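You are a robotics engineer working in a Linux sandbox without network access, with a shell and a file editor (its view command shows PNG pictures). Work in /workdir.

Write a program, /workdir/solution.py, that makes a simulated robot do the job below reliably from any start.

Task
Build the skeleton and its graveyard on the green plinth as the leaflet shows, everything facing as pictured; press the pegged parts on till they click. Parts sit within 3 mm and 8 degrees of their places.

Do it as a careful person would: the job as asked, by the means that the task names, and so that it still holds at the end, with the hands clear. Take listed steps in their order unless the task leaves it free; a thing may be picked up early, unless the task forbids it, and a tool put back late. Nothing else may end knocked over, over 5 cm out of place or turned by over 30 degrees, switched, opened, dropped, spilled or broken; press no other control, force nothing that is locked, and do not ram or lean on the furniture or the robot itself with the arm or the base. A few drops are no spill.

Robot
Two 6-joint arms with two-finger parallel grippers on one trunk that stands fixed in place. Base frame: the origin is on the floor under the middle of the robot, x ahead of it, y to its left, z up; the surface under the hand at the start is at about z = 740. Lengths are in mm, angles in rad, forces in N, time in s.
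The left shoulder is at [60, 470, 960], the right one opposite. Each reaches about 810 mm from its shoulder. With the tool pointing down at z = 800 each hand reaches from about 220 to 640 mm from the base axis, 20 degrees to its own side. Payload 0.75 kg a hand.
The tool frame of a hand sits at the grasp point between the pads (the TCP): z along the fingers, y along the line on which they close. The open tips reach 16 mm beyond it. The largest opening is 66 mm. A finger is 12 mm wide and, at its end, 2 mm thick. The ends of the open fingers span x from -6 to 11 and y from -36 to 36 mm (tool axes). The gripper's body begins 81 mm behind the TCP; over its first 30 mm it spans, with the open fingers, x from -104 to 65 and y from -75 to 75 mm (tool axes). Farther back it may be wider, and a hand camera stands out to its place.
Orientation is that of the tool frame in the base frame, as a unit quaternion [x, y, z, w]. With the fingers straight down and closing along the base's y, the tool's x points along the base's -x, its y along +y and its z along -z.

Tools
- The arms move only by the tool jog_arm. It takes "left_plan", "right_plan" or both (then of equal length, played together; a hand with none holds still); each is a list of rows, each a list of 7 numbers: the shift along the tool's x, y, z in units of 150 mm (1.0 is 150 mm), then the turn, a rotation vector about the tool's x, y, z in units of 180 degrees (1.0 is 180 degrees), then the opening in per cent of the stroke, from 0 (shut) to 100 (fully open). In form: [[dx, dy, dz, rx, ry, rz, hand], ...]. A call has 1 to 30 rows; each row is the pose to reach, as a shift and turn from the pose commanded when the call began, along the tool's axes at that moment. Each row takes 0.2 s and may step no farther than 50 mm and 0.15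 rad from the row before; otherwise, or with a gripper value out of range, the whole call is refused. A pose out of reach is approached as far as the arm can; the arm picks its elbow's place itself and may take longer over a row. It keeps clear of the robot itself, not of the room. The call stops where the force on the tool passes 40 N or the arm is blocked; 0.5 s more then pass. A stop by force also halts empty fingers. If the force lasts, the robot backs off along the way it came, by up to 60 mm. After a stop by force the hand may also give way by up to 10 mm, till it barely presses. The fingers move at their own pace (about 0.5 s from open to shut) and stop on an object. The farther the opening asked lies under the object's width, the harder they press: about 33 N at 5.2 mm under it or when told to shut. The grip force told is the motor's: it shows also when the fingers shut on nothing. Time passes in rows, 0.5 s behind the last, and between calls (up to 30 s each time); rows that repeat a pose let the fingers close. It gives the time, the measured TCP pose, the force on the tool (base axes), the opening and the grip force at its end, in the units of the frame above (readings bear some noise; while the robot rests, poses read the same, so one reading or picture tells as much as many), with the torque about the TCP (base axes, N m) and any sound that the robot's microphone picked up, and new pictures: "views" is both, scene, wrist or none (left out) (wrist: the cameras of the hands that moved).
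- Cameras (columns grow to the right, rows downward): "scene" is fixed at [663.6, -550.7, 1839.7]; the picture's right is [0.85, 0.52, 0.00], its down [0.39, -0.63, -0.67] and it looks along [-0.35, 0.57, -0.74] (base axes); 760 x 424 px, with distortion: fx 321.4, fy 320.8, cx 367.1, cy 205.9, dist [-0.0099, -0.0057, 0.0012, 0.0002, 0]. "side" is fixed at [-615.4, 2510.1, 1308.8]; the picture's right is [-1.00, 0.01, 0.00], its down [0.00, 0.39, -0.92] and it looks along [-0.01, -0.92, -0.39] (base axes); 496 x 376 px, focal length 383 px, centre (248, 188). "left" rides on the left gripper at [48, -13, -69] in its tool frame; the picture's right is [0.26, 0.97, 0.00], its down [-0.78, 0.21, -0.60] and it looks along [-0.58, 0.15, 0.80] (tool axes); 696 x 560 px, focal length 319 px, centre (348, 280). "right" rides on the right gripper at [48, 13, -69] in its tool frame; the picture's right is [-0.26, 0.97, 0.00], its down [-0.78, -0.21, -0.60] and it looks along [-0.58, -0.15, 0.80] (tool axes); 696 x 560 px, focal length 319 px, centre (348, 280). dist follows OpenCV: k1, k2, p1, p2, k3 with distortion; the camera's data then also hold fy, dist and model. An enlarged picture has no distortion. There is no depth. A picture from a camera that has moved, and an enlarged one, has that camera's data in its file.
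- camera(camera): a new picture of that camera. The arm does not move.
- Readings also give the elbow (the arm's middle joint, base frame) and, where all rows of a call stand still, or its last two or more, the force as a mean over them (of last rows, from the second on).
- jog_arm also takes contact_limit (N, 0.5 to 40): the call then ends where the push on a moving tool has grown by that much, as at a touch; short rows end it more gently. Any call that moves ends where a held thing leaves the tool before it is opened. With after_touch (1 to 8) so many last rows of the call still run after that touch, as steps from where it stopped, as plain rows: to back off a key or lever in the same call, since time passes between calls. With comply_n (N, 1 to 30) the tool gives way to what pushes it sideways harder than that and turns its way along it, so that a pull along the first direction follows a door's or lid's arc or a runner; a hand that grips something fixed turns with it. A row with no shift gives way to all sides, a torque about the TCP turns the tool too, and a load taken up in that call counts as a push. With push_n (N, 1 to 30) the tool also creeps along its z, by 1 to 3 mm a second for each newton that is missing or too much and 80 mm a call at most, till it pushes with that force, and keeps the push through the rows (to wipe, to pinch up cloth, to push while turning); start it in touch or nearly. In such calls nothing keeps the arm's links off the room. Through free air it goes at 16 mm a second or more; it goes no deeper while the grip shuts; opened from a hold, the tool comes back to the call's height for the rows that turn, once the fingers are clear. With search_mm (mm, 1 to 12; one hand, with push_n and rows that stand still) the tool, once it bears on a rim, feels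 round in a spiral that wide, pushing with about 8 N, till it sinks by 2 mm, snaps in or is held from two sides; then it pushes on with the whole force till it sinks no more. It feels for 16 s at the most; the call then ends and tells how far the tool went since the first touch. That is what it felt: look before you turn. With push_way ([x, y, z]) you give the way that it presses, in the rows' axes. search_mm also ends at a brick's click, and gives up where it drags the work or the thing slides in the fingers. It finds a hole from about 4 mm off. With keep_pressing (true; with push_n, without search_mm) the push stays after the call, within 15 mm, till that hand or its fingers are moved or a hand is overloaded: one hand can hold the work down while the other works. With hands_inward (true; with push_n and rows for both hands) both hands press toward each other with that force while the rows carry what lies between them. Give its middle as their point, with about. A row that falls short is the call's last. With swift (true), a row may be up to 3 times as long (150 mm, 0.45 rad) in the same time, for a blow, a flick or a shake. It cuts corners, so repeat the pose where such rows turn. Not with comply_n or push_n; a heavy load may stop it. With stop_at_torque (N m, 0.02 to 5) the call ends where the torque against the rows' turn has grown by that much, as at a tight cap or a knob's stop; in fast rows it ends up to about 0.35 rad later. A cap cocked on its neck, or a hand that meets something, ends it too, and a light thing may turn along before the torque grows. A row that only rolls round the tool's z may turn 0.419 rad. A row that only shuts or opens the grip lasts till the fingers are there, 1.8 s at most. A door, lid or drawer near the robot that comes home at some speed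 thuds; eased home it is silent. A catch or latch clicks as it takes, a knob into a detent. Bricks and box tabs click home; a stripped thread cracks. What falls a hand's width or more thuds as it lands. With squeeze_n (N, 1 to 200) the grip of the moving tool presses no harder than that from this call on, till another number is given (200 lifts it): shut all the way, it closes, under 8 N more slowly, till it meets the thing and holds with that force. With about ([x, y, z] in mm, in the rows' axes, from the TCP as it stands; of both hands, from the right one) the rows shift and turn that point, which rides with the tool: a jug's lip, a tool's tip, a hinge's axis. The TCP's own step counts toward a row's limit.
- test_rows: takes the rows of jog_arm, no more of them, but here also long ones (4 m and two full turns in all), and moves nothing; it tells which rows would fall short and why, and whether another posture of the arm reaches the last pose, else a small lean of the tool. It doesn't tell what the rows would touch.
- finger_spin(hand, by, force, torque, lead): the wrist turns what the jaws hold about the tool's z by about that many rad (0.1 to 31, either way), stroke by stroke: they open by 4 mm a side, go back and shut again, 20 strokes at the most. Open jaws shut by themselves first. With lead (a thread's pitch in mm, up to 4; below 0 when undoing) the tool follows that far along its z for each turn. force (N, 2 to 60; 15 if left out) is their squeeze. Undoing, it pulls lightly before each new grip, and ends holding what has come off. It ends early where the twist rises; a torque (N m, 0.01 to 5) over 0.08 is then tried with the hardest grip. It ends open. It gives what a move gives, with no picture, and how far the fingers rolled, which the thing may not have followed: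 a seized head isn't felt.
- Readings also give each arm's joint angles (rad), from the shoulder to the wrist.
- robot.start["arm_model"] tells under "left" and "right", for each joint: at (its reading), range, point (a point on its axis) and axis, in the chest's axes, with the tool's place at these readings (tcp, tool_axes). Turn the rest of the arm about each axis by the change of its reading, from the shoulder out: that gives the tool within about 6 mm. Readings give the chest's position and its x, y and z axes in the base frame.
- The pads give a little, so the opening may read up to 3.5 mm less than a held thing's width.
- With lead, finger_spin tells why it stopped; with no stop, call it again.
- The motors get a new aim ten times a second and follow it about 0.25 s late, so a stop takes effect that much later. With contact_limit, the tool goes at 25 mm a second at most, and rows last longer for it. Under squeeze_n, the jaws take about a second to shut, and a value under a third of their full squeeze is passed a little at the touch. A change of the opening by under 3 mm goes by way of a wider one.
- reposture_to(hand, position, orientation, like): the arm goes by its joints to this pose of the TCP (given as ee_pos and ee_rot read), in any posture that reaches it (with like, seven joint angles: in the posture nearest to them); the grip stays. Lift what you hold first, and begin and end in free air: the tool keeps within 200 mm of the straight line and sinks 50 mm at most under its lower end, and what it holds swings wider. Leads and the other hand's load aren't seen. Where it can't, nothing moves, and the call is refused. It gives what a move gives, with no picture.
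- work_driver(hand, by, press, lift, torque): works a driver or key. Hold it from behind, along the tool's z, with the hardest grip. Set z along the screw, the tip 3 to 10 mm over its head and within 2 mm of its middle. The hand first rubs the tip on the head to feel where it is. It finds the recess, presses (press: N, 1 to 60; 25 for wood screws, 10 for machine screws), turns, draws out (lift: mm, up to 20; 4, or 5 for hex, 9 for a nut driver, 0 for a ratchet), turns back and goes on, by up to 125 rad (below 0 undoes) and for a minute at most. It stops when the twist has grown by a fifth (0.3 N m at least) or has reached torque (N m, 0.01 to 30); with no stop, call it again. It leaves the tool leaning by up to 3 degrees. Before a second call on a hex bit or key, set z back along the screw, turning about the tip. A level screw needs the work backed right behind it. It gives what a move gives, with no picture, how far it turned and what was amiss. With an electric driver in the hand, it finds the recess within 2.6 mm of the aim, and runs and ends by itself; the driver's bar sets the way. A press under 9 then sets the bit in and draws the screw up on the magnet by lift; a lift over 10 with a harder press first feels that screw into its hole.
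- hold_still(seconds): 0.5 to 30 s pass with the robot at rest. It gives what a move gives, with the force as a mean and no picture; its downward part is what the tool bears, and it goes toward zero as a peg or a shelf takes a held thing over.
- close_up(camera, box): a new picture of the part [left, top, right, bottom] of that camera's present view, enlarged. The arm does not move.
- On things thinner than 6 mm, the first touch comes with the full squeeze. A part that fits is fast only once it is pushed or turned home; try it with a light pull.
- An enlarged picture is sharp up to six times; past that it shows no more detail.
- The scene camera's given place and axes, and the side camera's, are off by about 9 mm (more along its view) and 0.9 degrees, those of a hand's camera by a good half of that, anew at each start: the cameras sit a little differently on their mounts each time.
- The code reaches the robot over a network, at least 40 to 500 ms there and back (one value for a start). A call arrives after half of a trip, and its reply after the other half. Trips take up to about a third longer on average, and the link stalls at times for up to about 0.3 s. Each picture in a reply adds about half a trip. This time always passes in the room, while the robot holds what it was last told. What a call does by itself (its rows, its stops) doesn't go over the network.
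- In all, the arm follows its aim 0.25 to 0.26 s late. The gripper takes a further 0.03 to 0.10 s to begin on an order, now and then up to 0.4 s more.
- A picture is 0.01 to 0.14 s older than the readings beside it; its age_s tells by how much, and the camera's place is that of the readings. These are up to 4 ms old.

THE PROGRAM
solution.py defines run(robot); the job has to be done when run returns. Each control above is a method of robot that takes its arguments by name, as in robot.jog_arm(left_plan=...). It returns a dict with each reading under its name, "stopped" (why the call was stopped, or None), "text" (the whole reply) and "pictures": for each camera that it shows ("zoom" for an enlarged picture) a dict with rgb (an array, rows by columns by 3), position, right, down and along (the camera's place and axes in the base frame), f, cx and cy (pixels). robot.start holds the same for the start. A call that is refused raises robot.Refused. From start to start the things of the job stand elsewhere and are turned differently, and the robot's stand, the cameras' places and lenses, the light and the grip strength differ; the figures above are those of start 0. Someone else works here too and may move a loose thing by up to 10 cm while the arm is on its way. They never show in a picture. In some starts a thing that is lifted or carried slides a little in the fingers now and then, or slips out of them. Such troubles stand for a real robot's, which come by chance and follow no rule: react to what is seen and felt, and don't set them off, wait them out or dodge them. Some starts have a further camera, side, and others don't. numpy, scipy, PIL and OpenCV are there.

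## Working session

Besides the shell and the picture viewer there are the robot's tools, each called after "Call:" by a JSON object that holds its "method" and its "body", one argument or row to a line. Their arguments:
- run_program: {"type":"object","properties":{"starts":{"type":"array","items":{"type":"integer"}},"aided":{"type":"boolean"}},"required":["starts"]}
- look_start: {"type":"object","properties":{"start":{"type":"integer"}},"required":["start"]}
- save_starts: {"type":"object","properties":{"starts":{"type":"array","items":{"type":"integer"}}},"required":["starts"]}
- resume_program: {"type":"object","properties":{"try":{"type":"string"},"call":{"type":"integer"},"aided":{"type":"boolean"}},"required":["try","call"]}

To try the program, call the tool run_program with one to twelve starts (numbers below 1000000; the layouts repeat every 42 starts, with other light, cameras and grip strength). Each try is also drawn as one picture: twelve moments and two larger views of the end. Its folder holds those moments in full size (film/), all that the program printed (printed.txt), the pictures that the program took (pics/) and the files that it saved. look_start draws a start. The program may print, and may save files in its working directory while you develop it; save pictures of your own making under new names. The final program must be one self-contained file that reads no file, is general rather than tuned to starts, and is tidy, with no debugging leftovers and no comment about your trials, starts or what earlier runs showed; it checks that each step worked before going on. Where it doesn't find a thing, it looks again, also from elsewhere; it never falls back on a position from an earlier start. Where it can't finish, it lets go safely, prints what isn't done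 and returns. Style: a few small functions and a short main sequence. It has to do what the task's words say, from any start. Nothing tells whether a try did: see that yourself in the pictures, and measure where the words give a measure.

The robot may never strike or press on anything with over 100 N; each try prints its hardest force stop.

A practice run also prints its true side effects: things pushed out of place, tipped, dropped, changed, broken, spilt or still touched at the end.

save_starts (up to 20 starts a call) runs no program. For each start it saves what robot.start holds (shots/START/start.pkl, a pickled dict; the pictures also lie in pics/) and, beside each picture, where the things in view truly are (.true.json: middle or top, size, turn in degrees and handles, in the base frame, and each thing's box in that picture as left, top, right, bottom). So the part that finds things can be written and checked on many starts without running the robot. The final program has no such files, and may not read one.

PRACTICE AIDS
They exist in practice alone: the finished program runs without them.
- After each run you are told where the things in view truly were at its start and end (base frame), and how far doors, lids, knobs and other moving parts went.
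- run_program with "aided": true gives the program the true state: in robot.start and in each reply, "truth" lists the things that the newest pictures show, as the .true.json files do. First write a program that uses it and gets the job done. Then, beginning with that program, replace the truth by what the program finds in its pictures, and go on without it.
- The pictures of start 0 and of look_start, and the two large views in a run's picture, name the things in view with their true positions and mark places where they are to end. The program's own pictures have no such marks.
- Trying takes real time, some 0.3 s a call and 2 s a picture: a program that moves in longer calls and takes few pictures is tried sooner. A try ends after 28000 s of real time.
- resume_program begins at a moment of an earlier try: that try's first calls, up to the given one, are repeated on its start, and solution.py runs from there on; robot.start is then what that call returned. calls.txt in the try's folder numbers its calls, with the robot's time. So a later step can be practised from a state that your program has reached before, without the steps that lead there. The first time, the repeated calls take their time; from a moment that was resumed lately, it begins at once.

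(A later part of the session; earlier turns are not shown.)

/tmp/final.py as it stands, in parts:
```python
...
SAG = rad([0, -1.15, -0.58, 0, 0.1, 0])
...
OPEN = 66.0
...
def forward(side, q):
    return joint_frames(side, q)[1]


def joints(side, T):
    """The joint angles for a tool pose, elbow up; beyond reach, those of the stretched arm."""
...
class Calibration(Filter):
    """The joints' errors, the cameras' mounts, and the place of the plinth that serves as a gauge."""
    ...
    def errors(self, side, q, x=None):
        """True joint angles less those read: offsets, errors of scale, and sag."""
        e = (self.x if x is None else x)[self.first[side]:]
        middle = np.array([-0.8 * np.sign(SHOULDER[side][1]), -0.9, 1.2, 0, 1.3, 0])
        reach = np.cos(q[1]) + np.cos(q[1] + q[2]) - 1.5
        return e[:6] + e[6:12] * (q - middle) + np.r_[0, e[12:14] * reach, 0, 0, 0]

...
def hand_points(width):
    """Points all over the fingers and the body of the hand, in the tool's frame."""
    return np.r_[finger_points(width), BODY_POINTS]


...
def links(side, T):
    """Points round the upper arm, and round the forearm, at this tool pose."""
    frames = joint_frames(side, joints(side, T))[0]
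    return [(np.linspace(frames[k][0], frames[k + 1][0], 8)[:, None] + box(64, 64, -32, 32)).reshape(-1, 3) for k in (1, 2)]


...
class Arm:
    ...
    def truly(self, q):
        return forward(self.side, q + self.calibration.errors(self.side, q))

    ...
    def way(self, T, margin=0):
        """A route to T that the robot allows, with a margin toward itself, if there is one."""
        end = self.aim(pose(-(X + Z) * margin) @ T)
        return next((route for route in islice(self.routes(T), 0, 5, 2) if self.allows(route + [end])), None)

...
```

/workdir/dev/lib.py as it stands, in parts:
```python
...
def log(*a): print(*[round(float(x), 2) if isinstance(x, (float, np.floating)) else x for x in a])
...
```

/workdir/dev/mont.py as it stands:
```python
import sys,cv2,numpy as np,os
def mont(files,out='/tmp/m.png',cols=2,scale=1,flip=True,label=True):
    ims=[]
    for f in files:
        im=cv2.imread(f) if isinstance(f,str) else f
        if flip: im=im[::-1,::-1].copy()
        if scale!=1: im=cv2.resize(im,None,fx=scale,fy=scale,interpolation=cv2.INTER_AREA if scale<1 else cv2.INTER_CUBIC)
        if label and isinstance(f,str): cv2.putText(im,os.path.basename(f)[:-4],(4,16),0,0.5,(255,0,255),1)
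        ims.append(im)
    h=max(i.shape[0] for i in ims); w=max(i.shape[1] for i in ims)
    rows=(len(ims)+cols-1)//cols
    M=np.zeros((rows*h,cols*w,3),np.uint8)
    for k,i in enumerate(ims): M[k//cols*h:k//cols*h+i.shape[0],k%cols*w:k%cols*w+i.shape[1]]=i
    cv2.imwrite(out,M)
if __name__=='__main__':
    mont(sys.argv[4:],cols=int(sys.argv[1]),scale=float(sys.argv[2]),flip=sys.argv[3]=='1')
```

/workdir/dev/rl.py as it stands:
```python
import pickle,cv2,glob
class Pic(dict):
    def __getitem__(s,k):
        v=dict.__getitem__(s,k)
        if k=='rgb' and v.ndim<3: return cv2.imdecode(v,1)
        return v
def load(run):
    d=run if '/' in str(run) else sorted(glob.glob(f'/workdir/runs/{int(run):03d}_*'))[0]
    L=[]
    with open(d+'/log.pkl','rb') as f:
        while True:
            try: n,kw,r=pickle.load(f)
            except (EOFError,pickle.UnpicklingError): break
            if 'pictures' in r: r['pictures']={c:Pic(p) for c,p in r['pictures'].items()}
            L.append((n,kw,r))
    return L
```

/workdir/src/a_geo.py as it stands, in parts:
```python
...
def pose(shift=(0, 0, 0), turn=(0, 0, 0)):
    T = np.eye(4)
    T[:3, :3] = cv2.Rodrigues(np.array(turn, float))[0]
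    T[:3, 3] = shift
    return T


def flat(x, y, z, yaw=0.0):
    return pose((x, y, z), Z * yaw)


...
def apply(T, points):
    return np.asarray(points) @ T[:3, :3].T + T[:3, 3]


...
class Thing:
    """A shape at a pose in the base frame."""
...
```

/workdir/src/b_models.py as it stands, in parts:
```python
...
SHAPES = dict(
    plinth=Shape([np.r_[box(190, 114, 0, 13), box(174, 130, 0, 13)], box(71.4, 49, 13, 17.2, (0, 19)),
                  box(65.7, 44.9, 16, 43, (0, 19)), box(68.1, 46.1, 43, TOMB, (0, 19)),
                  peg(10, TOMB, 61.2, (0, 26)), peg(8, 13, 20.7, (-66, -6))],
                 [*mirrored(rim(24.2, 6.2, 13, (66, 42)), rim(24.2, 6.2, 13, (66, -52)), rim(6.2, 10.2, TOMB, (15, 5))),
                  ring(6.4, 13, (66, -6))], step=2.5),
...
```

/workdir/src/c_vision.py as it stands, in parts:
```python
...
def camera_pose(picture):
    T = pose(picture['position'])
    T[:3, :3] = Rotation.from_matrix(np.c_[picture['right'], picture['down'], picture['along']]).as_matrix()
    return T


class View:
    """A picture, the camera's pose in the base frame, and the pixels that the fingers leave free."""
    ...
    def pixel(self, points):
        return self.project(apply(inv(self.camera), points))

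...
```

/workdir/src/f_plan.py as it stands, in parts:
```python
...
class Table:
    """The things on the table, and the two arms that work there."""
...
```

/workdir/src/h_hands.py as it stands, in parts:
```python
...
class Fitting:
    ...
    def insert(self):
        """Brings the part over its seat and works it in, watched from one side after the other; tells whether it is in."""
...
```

View /tmp/m.png

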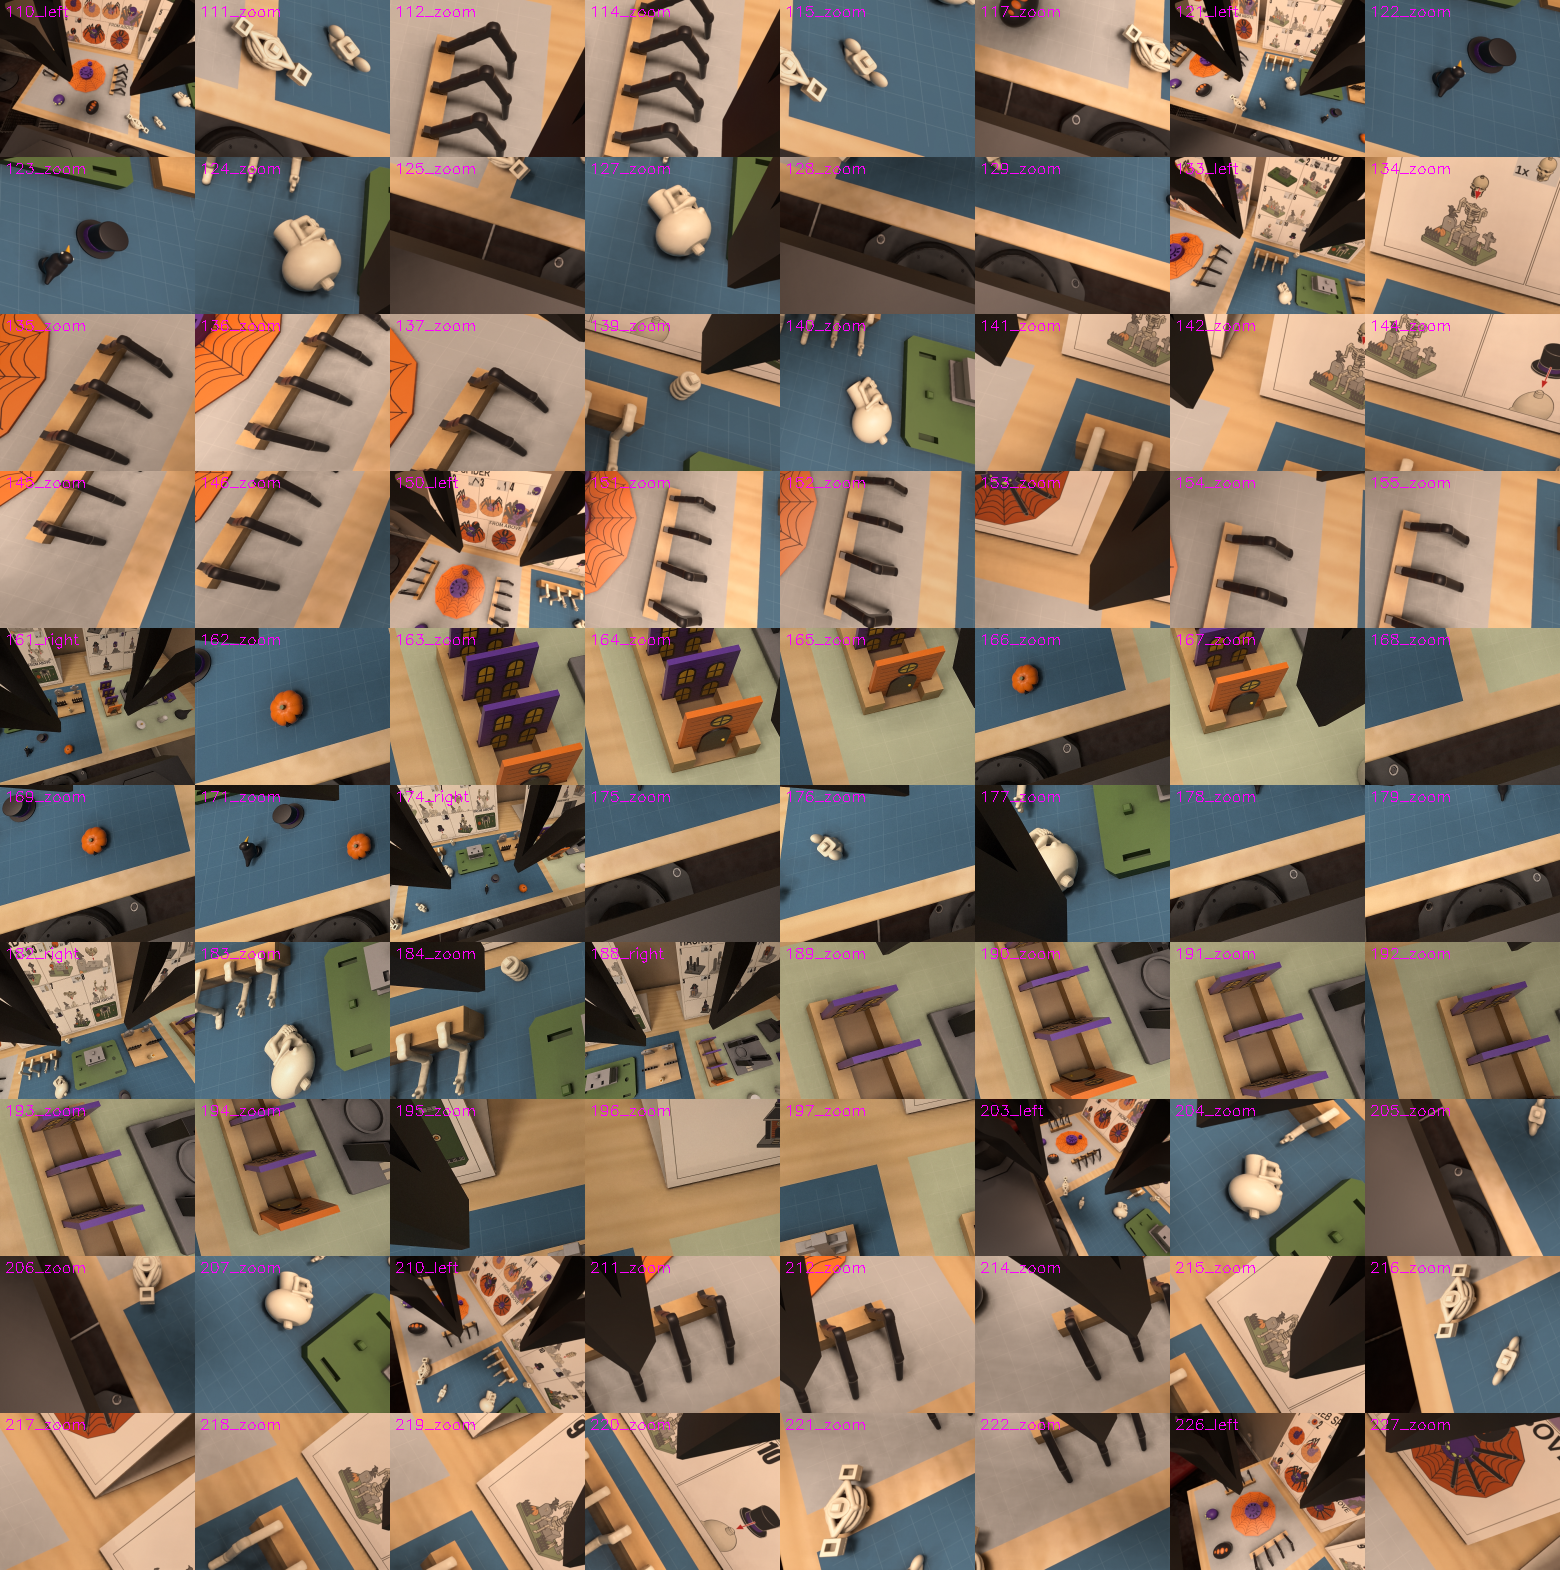

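```bash
cd /workdir; export OMP_NUM_THREADS=1; P=runs/042_start189/pics; ls $P | grep png | sort -n | awk -F_ '$1<110' | tr '\n' ' '; rm -f /tmp/m.png; python dev/mont.py 6 0.38 1 $(ls $P | grep png | sort -n | awk -F_ '$1<110' | grep -v "side\|scene" | head -30 | sed "s#^#$P/#"); head -90 runs/042_start189/calls.txt | awk '{printf "%s %s %s; ",$1,$2,substr($4,1,5)}'; for f in $(ls $P | grep json | sort -n | awk -F_ '$1<110'); do echo $f $(cut -c1-45 $P/$f); done
```

```text
000_left.png 000_right.png 000_scene.png 000_side.png 011_left.png 014_left.png 018_left.png 021_left.png 027_right.png 031_right.png 034_right.png 038_right.png 041_right.png 047_zoom.png 053_zoom.png 056_zoom.png 061_zoom.png 065_zoom.png 069_zoom.png 075_left.png 081_zoom.png 086_zoom.png 091_zoom.png 095_zoom.png 100_zoom.png 105_zoom.png 1 2.0 jog_a; 2 2.8 repos; 3 2.8 test_; 4 6.4 jog_a; 5 8.3 jog_a; 6 9.1 repos; 7 9.2 test_; 8 12.3 jog_a; 9 12.4 camer; 10 12.5 test_; 11 15.8 jog_a; 12 15.9 camer; 13 15.9 test_; 14 18.7 jog_a; 15 18.8 camer; 16 18.9 test_; 17 22.0 jog_a; 18 22.1 camer; 19 22.1 test_; 20 25.1 jog_a; 21 25.2 test_; 22 27.3 jog_a; 23 27.4 camer; 24 27.4 test_; 25 30.8 jog_a; 26 30.9 camer; 27 30.9 test_; 28 33.7 jog_a; 29 33.8 camer; 30 33.9 test_; 31 37.0 jog_a; 32 37.1 camer; 33 38.4 test_; 34 41.5 jog_a; 35 41.6 camer; 36 42.9 test_; 37 49.7 jog_a; 38 53.1 jog_a; 39 53.1 close; 40 53.6 test_; 41 60.2 jog_a; 42 65.3 jog_a; 43 65.4 close; 44 65.9 test_; 45 70.0 jog_a; 46 70.1 close; 47 70.6 test_; 48 76.8 jog_a; 49 76.8 close; 50 77.2 test_; 51 83.4 jog_a; 52 83.4 close; 53 83.9 test_; 54 89.6 jog_a; 55 89.7 close; 56 90.1 test_; 57 96.8 jog_a; 58 97.0 test_; 59 100.9 jog_a; 60 101.0 camer; 61 102.4 test_; 62 109.0 jog_a; 63 112.3 jog_a; 64 112.4 close; 65 113.0 test_; 66 119.5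 jog_a; 67 120.7 jog_a; 68 120.7 close; 69 121.3 test_; 70 127.9 jog_a; 71 128.6 jog_a; 72 128.7 close; 73 129.2 test_; 74 135.3 jog_a; 75 135.4 close; 76 136.0 test_; 77 142.6 jog_a; 78 144.7 jog_a; 79 144.8 close; 80 145.3 test_; 81 152.0 jog_a; 82 155.3 jog_a; 83 155.4 close; 84 185.5 test_; 85 192.0 jog_a; 86 193.4 jog_a; 87 193.4 camer; 88 193.6 close; 89 198.8 close; 90 204.8 close; 000_left.json {"position": [273.5, 137.9, 1092.7], "right":
000_right.json {"position": [285.1, -105.2, 1106.8], "right"
000_scene.json {"position": [-798.7, -693.8, 1802.5], "right
000_side.json {"position": [-209.6, 2806.8, 1683.9], "right
011_left.json {"position": [247.0, 370.8, 1143.5], "right":
014_left.json {"position": [250.7, 99.7, 1139.8], "right":
018_left.json {"position": [417.3, 146.6, 1132.5], "right":
021_left.json {"position": [470.5, 369.8, 1137.9], "right":
027_right.json {"position": [247.5, -371.0, 1143.8], "right"
031_right.json {"position": [251.0, -98.7, 1137.0], "right":
034_right.json {"position": [418.8, -148.1, 1131.2], "right"
038_right.json {"position": [471.0, -372.3, 1136.5], "right"
041_right.json {"position": [338.8, -248.6, 1149.9], "right"
047_zoom.json {"position": [350.5, -460.5, 1009.9], "right"
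053_zoom.json {"position": [381.7, -382.5, 948.6], "right":
056_zoom.json {"position": [309.7, -266.5, 1011.2], "right"
061_zoom.json {"position": [530.5, -481.3, 1003.5], "right"
065_zoom.json {"position": [219.3, -32.4, 945.2], "right":
069_zoom.json {"position": [465.2, -86.5, 1006.5], "right":
075_left.json {"position": [322.8, 91.0, 1088.0], "right":
081_zoom.json {"position": [451.0, 129.5, 942.8], "right":
086_zoom.json {"position": [239.0, -21.9, 947.2], "right":
091_zoom.json {"position": [445.8, 216.6, 1003.8], "right":
095_zoom.json {"position": [288.7, -42.2, 1014.2], "right":
100_zoom.json {"position": [465.7, -28.6, 975.1], "right":
105_zoom.json {"position": [359.8, 42.0, 1012.0], "right":
```

View /tmp/m.png

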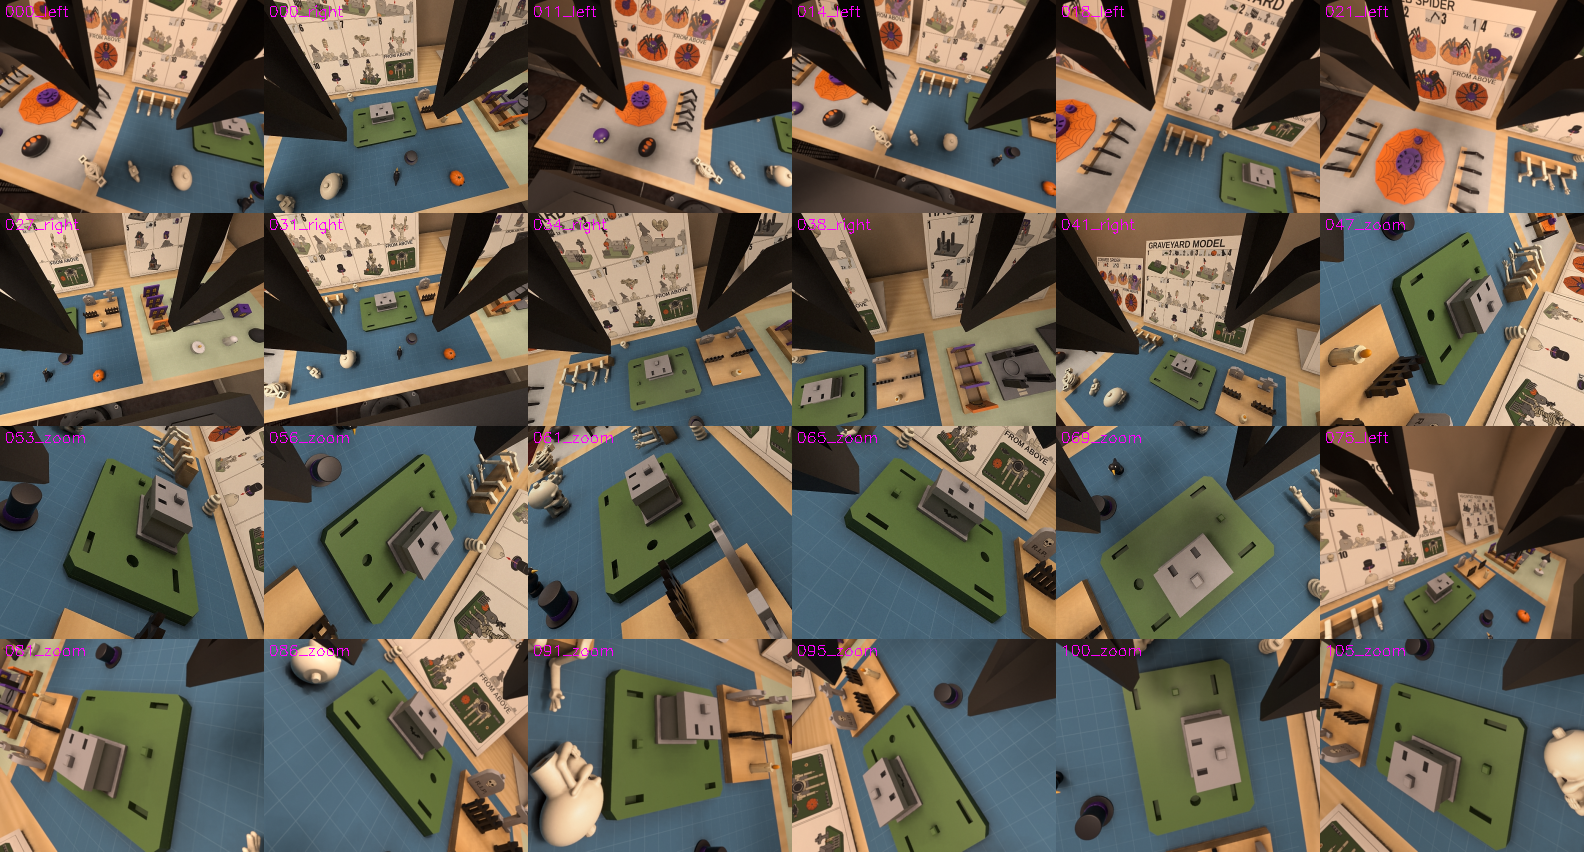

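```bash
cd /workdir/dev; export OMP_NUM_THREADS=1; cat > /tmp/r.py <<'E'
import sys; sys.path.insert(0,'/workdir/dev')
from lib import *
P='/workdir/runs/042_start189/pics/'
def cam(n): return camera_pose(json.load(open(glob.glob(P+n+'_*.json')[0])))
L=load('/workdir/runs/041_start169'); st=L[0][2]
class R:
    start=st
    def test_rows(s,**k): return {'text':''}
table=Table(R())
sk=Thing(SHAPES['skull'],flat(322,28,740,rad(87)))
for side,seq in (('right',['041','047','053','056','061','065','069']),('left',['075','081','086','091','095','100','105'])):
    arm=[a for a in table.arms if a.side==side][0]; o=arm.other; o.q=joints(o.side,o.home)
    for a,b in zip(seq,seq[1:]):
        A,B=cam(a)@inv(arm.nominal),cam(b)@inv(arm.nominal)
        arm.q=joints(side,A); path=arm.way(B)
        pts=np.array([apply(arm.truly(q),arm.points) for q in path])
        d=np.linalg.norm(pts-[322,28,800],axis=2); k,i=np.unravel_index(d.argmin(),d.shape)
        lk=np.array([np.concatenate(links(side,arm.truly(q))) for q in path])
        print(side,a,b,len(path),'min z',pts[...,2].min().round(),'nearest to skull top',d.min().round(),pts[k,i].round(),'step',k,'vel',(pts[min(k+1,len(path)-1),i]-pts[max(0,k-1),i]).round(),'links z',lk[...,2].min().round())
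for n in ('081','086','091'):
    j=json.load(open(glob.glob(P+n+'_*.json')[0])); j['rgb']=cv2.imread(glob.glob(P+n+'_*.png')[0])[...,::-1]
    v=View(j,camera_pose(j)); print(n,v.pixel(np.array([[322,28,790],[420,45,760.],[472,-108,753]])))
E
python /tmp/r.py; rm -f /tmp/m.png; P=../runs/042_start189/pics; python mont.py 3 0.75 0 $P/069_zoom.png $P/081_zoom.png $P/086_zoom.png $P/091_zoom.png $P/075_left.png $P/121_left.png
```

```text
right 041 047 41 min z 935.0 nearest to skull top 356.0 [ 373. -197. 1071.] step 2 vel [ 3. -5. -5.] links z 928.0
right 047 053 50 min z 893.0 nearest to skull top 342.0 [ 365. -294.  906.] step 44 vel [ 2. -2. -7.] links z 928.0
right 053 056 15 min z 863.0 nearest to skull top 259.0 [ 342. -179.  954.] step 14 vel [-1.  2.  2.] links z 928.0
right 056 061 25 min z 910.0 nearest to skull top 254.0 [ 295. -124. 1002.] step 2 vel [62. -7.  4.] links z 928.0
right 061 065 25 min z 871.0 nearest to skull top 104.0 [304. -20. 891.] step 23 vel [-5.  6.  2.] links z 928.0
right 065 069 23 min z 886.0 nearest to skull top 104.0 [305. -20. 891.] step 1 vel [ 7. -7. -3.] links z 928.0
left 075 081 41 min z 866.0 nearest to skull top 127.0 [419.  75. 867.] step 40 vel [-0.  0. -0.] links z 928.0
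left 081 086 38 min z 851.0 nearest to skull top 51.0 [321.  37. 851.] step 20 vel [ 1.  1. -1.] links z 928.0
left 086 091 27 min z 843.0 nearest to skull top 81.0 [342.  19. 878.] step 1 vel [32. 34. -6.] links z 928.0
left 091 095 25 min z 871.0 nearest to skull top 81.0 [358.  23. 873.] step 14 vel [ -6. -17.   2.] links z 928.0
left 095 100 35 min z 851.0 nearest to skull top 111.0 [406.  -9. 863.] step 22 vel [ 1. -0. -2.] links z 928.0
left 100 105 41 min z 857.0 nearest to skull top 109.0 [370.   8. 895.] step 27 vel [-2.  9.  3.] links z 928.0
081 [[127.03 658.6 ]
 [ 37.86 303.84]
 [419.59 233.16]]
086 [[842.17 360.92]
 [614.17 472.56]
 [339.11 251.38]]
091 [[ 503.9  -383.2 ]
 [ 606.44  124.96]
 [ 296.97  318.7 ]]
```

View /tmp/m.png

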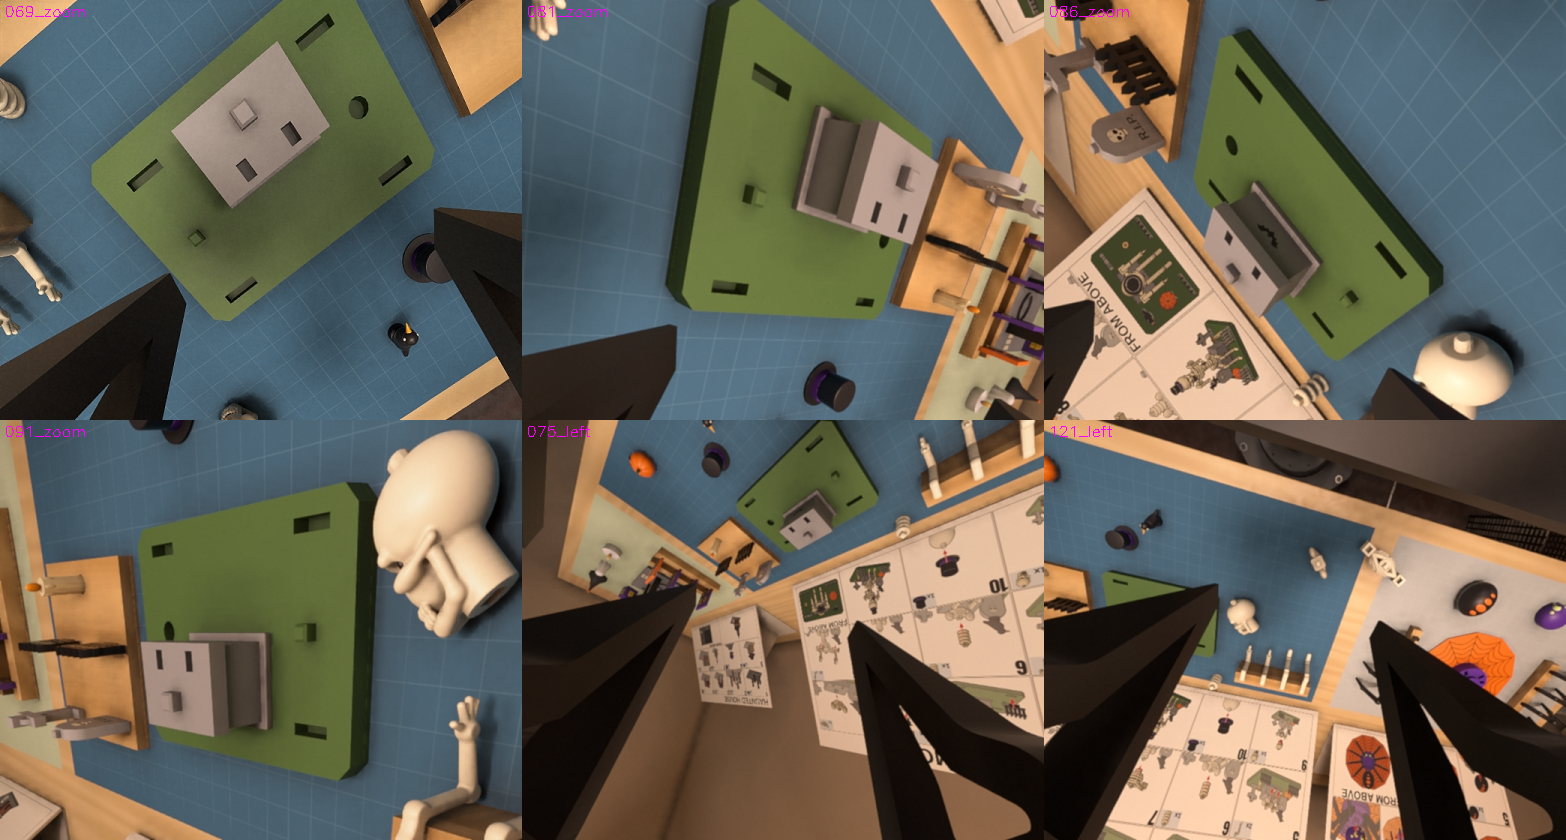

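```bash
cd /workdir/dev; export OMP_NUM_THREADS=1; cat > /tmp/r2.py <<'E'
import sys; sys.path.insert(0,'/workdir/dev')
from lib import *
import pickle
pts=hand_points(OPEN)[::3]
for d in sorted(glob.glob('/workdir/runs/04[01]_*')):
    L=[];f=open(d+'/log.pkl','rb')
    while True:
        n,kw,r=pickle.load(f); r.pop('pictures',None); L.append((n,kw,r))
        if n=='note' and kw['what']=='cal': break
    cal=Calibration(); cal.x=L[-1][1]['x']
    def ee(r,s):
        T=pose(r[s+'_ee_pos']); T[:3,:3]=Rotation.from_quat(r[s+'_ee_rot']).as_matrix(); return T
    cmd={}; lo=[]
    for k,(n,kw,r) in enumerate(L):
        if n=='reposture_to':
            T=pose(kw['position']); T[:3,:3]=Rotation.from_quat(kw['orientation']).as_matrix(); cmd[kw['hand']]=T
        if n=='jog_arm':
            s=[x for x in kw if x.endswith('_plan')][0][:-5]
            if s not in cmd: continue
            Ts=[cmd[s]@pose(np.array(row[:3])*150,np.array(row[3:6])*np.pi) for row in kw[s+'_plan']]; cmd[s]=Ts[-1]
            z=[]
            for T in Ts:
                q=joints(s,T)-SAG; z.append(apply(forward(s,q+cal.errors(s,q)),pts)[:,2].min())
            q=joints(s,ee(r,s)); ze=apply(forward(s,q+cal.errors(s,q)),pts)[:,2].min()
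            lo.append((round(min(z)),round(ze-z[-1]),k,len(Ts)))
    print(d[-12:],sorted(lo)[:3],'worst end error',min(x[1] for x in lo))
E
python /tmp/r2.py
```

```text
040_start132 [(858, -8, 45, 30), (859, -1, 67, 30), (870, 3, 64, 23)] worst end error -8
040_start135 [(872, 3, 83, 30), (873, 3, 72, 30), (876, -1, 84, 1)] worst end error -3
040_start141 [(855, 0, 48, 24), (863, 0, 55, 30), (869, -6, 51, 30)] worst end error -6
040_start145 [(858, 3, 43, 30), (864, 0, 82, 18), (875, -1, 54, 30)] worst end error -3
040_start154 [(846, -1, 50, 30), (855, 0, 51, 14), (868, 0, 63, 17)] worst end error -11
040_start155 [(846, 3, 83, 30), (859, -3, 55, 30), (859, -1, 56, 20)] worst end error -3
040_start157 [(841, 4, 50, 30), (851, 2, 51, 14), (875, 0, 67, 28)] worst end error -6
040_start159 [(887, -2, 70, 29), (888, 2, 42, 23), (894, -1, 73, 11)] worst end error -6
040_start161 [(854, 2, 41, 27), (870, 2, 80, 30), (874, 5, 38, 17)] worst end error -3
040_start163 [(849, 3, 46, 30), (866, 2, 64, 14), (868, 2, 67, 30)] worst end error -14
040_start166 [(859, 2, 43, 17), (868, 6, 40, 19), (870, -1, 61, 20)] worst end error -5
040_start167 [(860, -9, 45, 30), (890, 0, 42, 5), (890, 3, 41, 30)] worst end error -9
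041_start168 [(861, 1, 73, 16), (869, -9, 83, 30), (870, -7, 84, 5)] worst end error -9
041_start169 [(849, 4, 55, 29), (861, 5, 74, 30), (862, 1, 78, 30)] worst end error -1
041_start170 [(844, 3, 43, 28), (871, 1, 40, 21), (878, 3, 53, 30)] worst end error -3
041_start171 [(858, 0, 48, 24), (861, 3, 55, 19), (862, 2, 78, 25)] worst end error -8
041_start172 [(854, 2, 68, 30), (873, 2, 48, 30), (876, -1, 57, 6)] worst end error -6
041_start173 [(854, 8, 75, 30), (855, 2, 40, 30), (868, -1, 76, 13)] worst end error -11
041_start174 [(858, -8, 45, 30), (859, 0, 67, 30), (870, 1, 64, 23)] worst end error -8
041_start175 [(834, 4, 70, 30), (850, 9, 66, 30), (857, 2, 45, 28)] worst end error -3
041_start176 [(859, 1, 48, 15), (873, 3, 82, 30), (875, -5, 83, 5)] worst end error -5
041_start178 [(855, 1, 66, 30), (857, 2, 48, 30), (860, 2, 45, 27)] worst end error -7
041_start179 [(845, 4, 55, 29), (858, 3, 77, 30), (859, 0, 78, 14)] worst end error -1
041_start180 [(857, 4, 45, 28), (858, 1, 70, 30), (861, -3, 54, 30)] worst end error -5
```

```bash
cd /workdir; cmp solution.py old/final_042.py && echo same; wc -l solution.py; grep -n "open(\|np.load\|pickle\|truth\|imwrite" solution.py | head; ls src
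```

```text
same
1972 solution.py
a_geo.py
b_models.py
c_vision.py
d_arm.py
e_survey.py
f_plan.py
g_find.py
h_hands.py
i_main.py
y_dev.py
```

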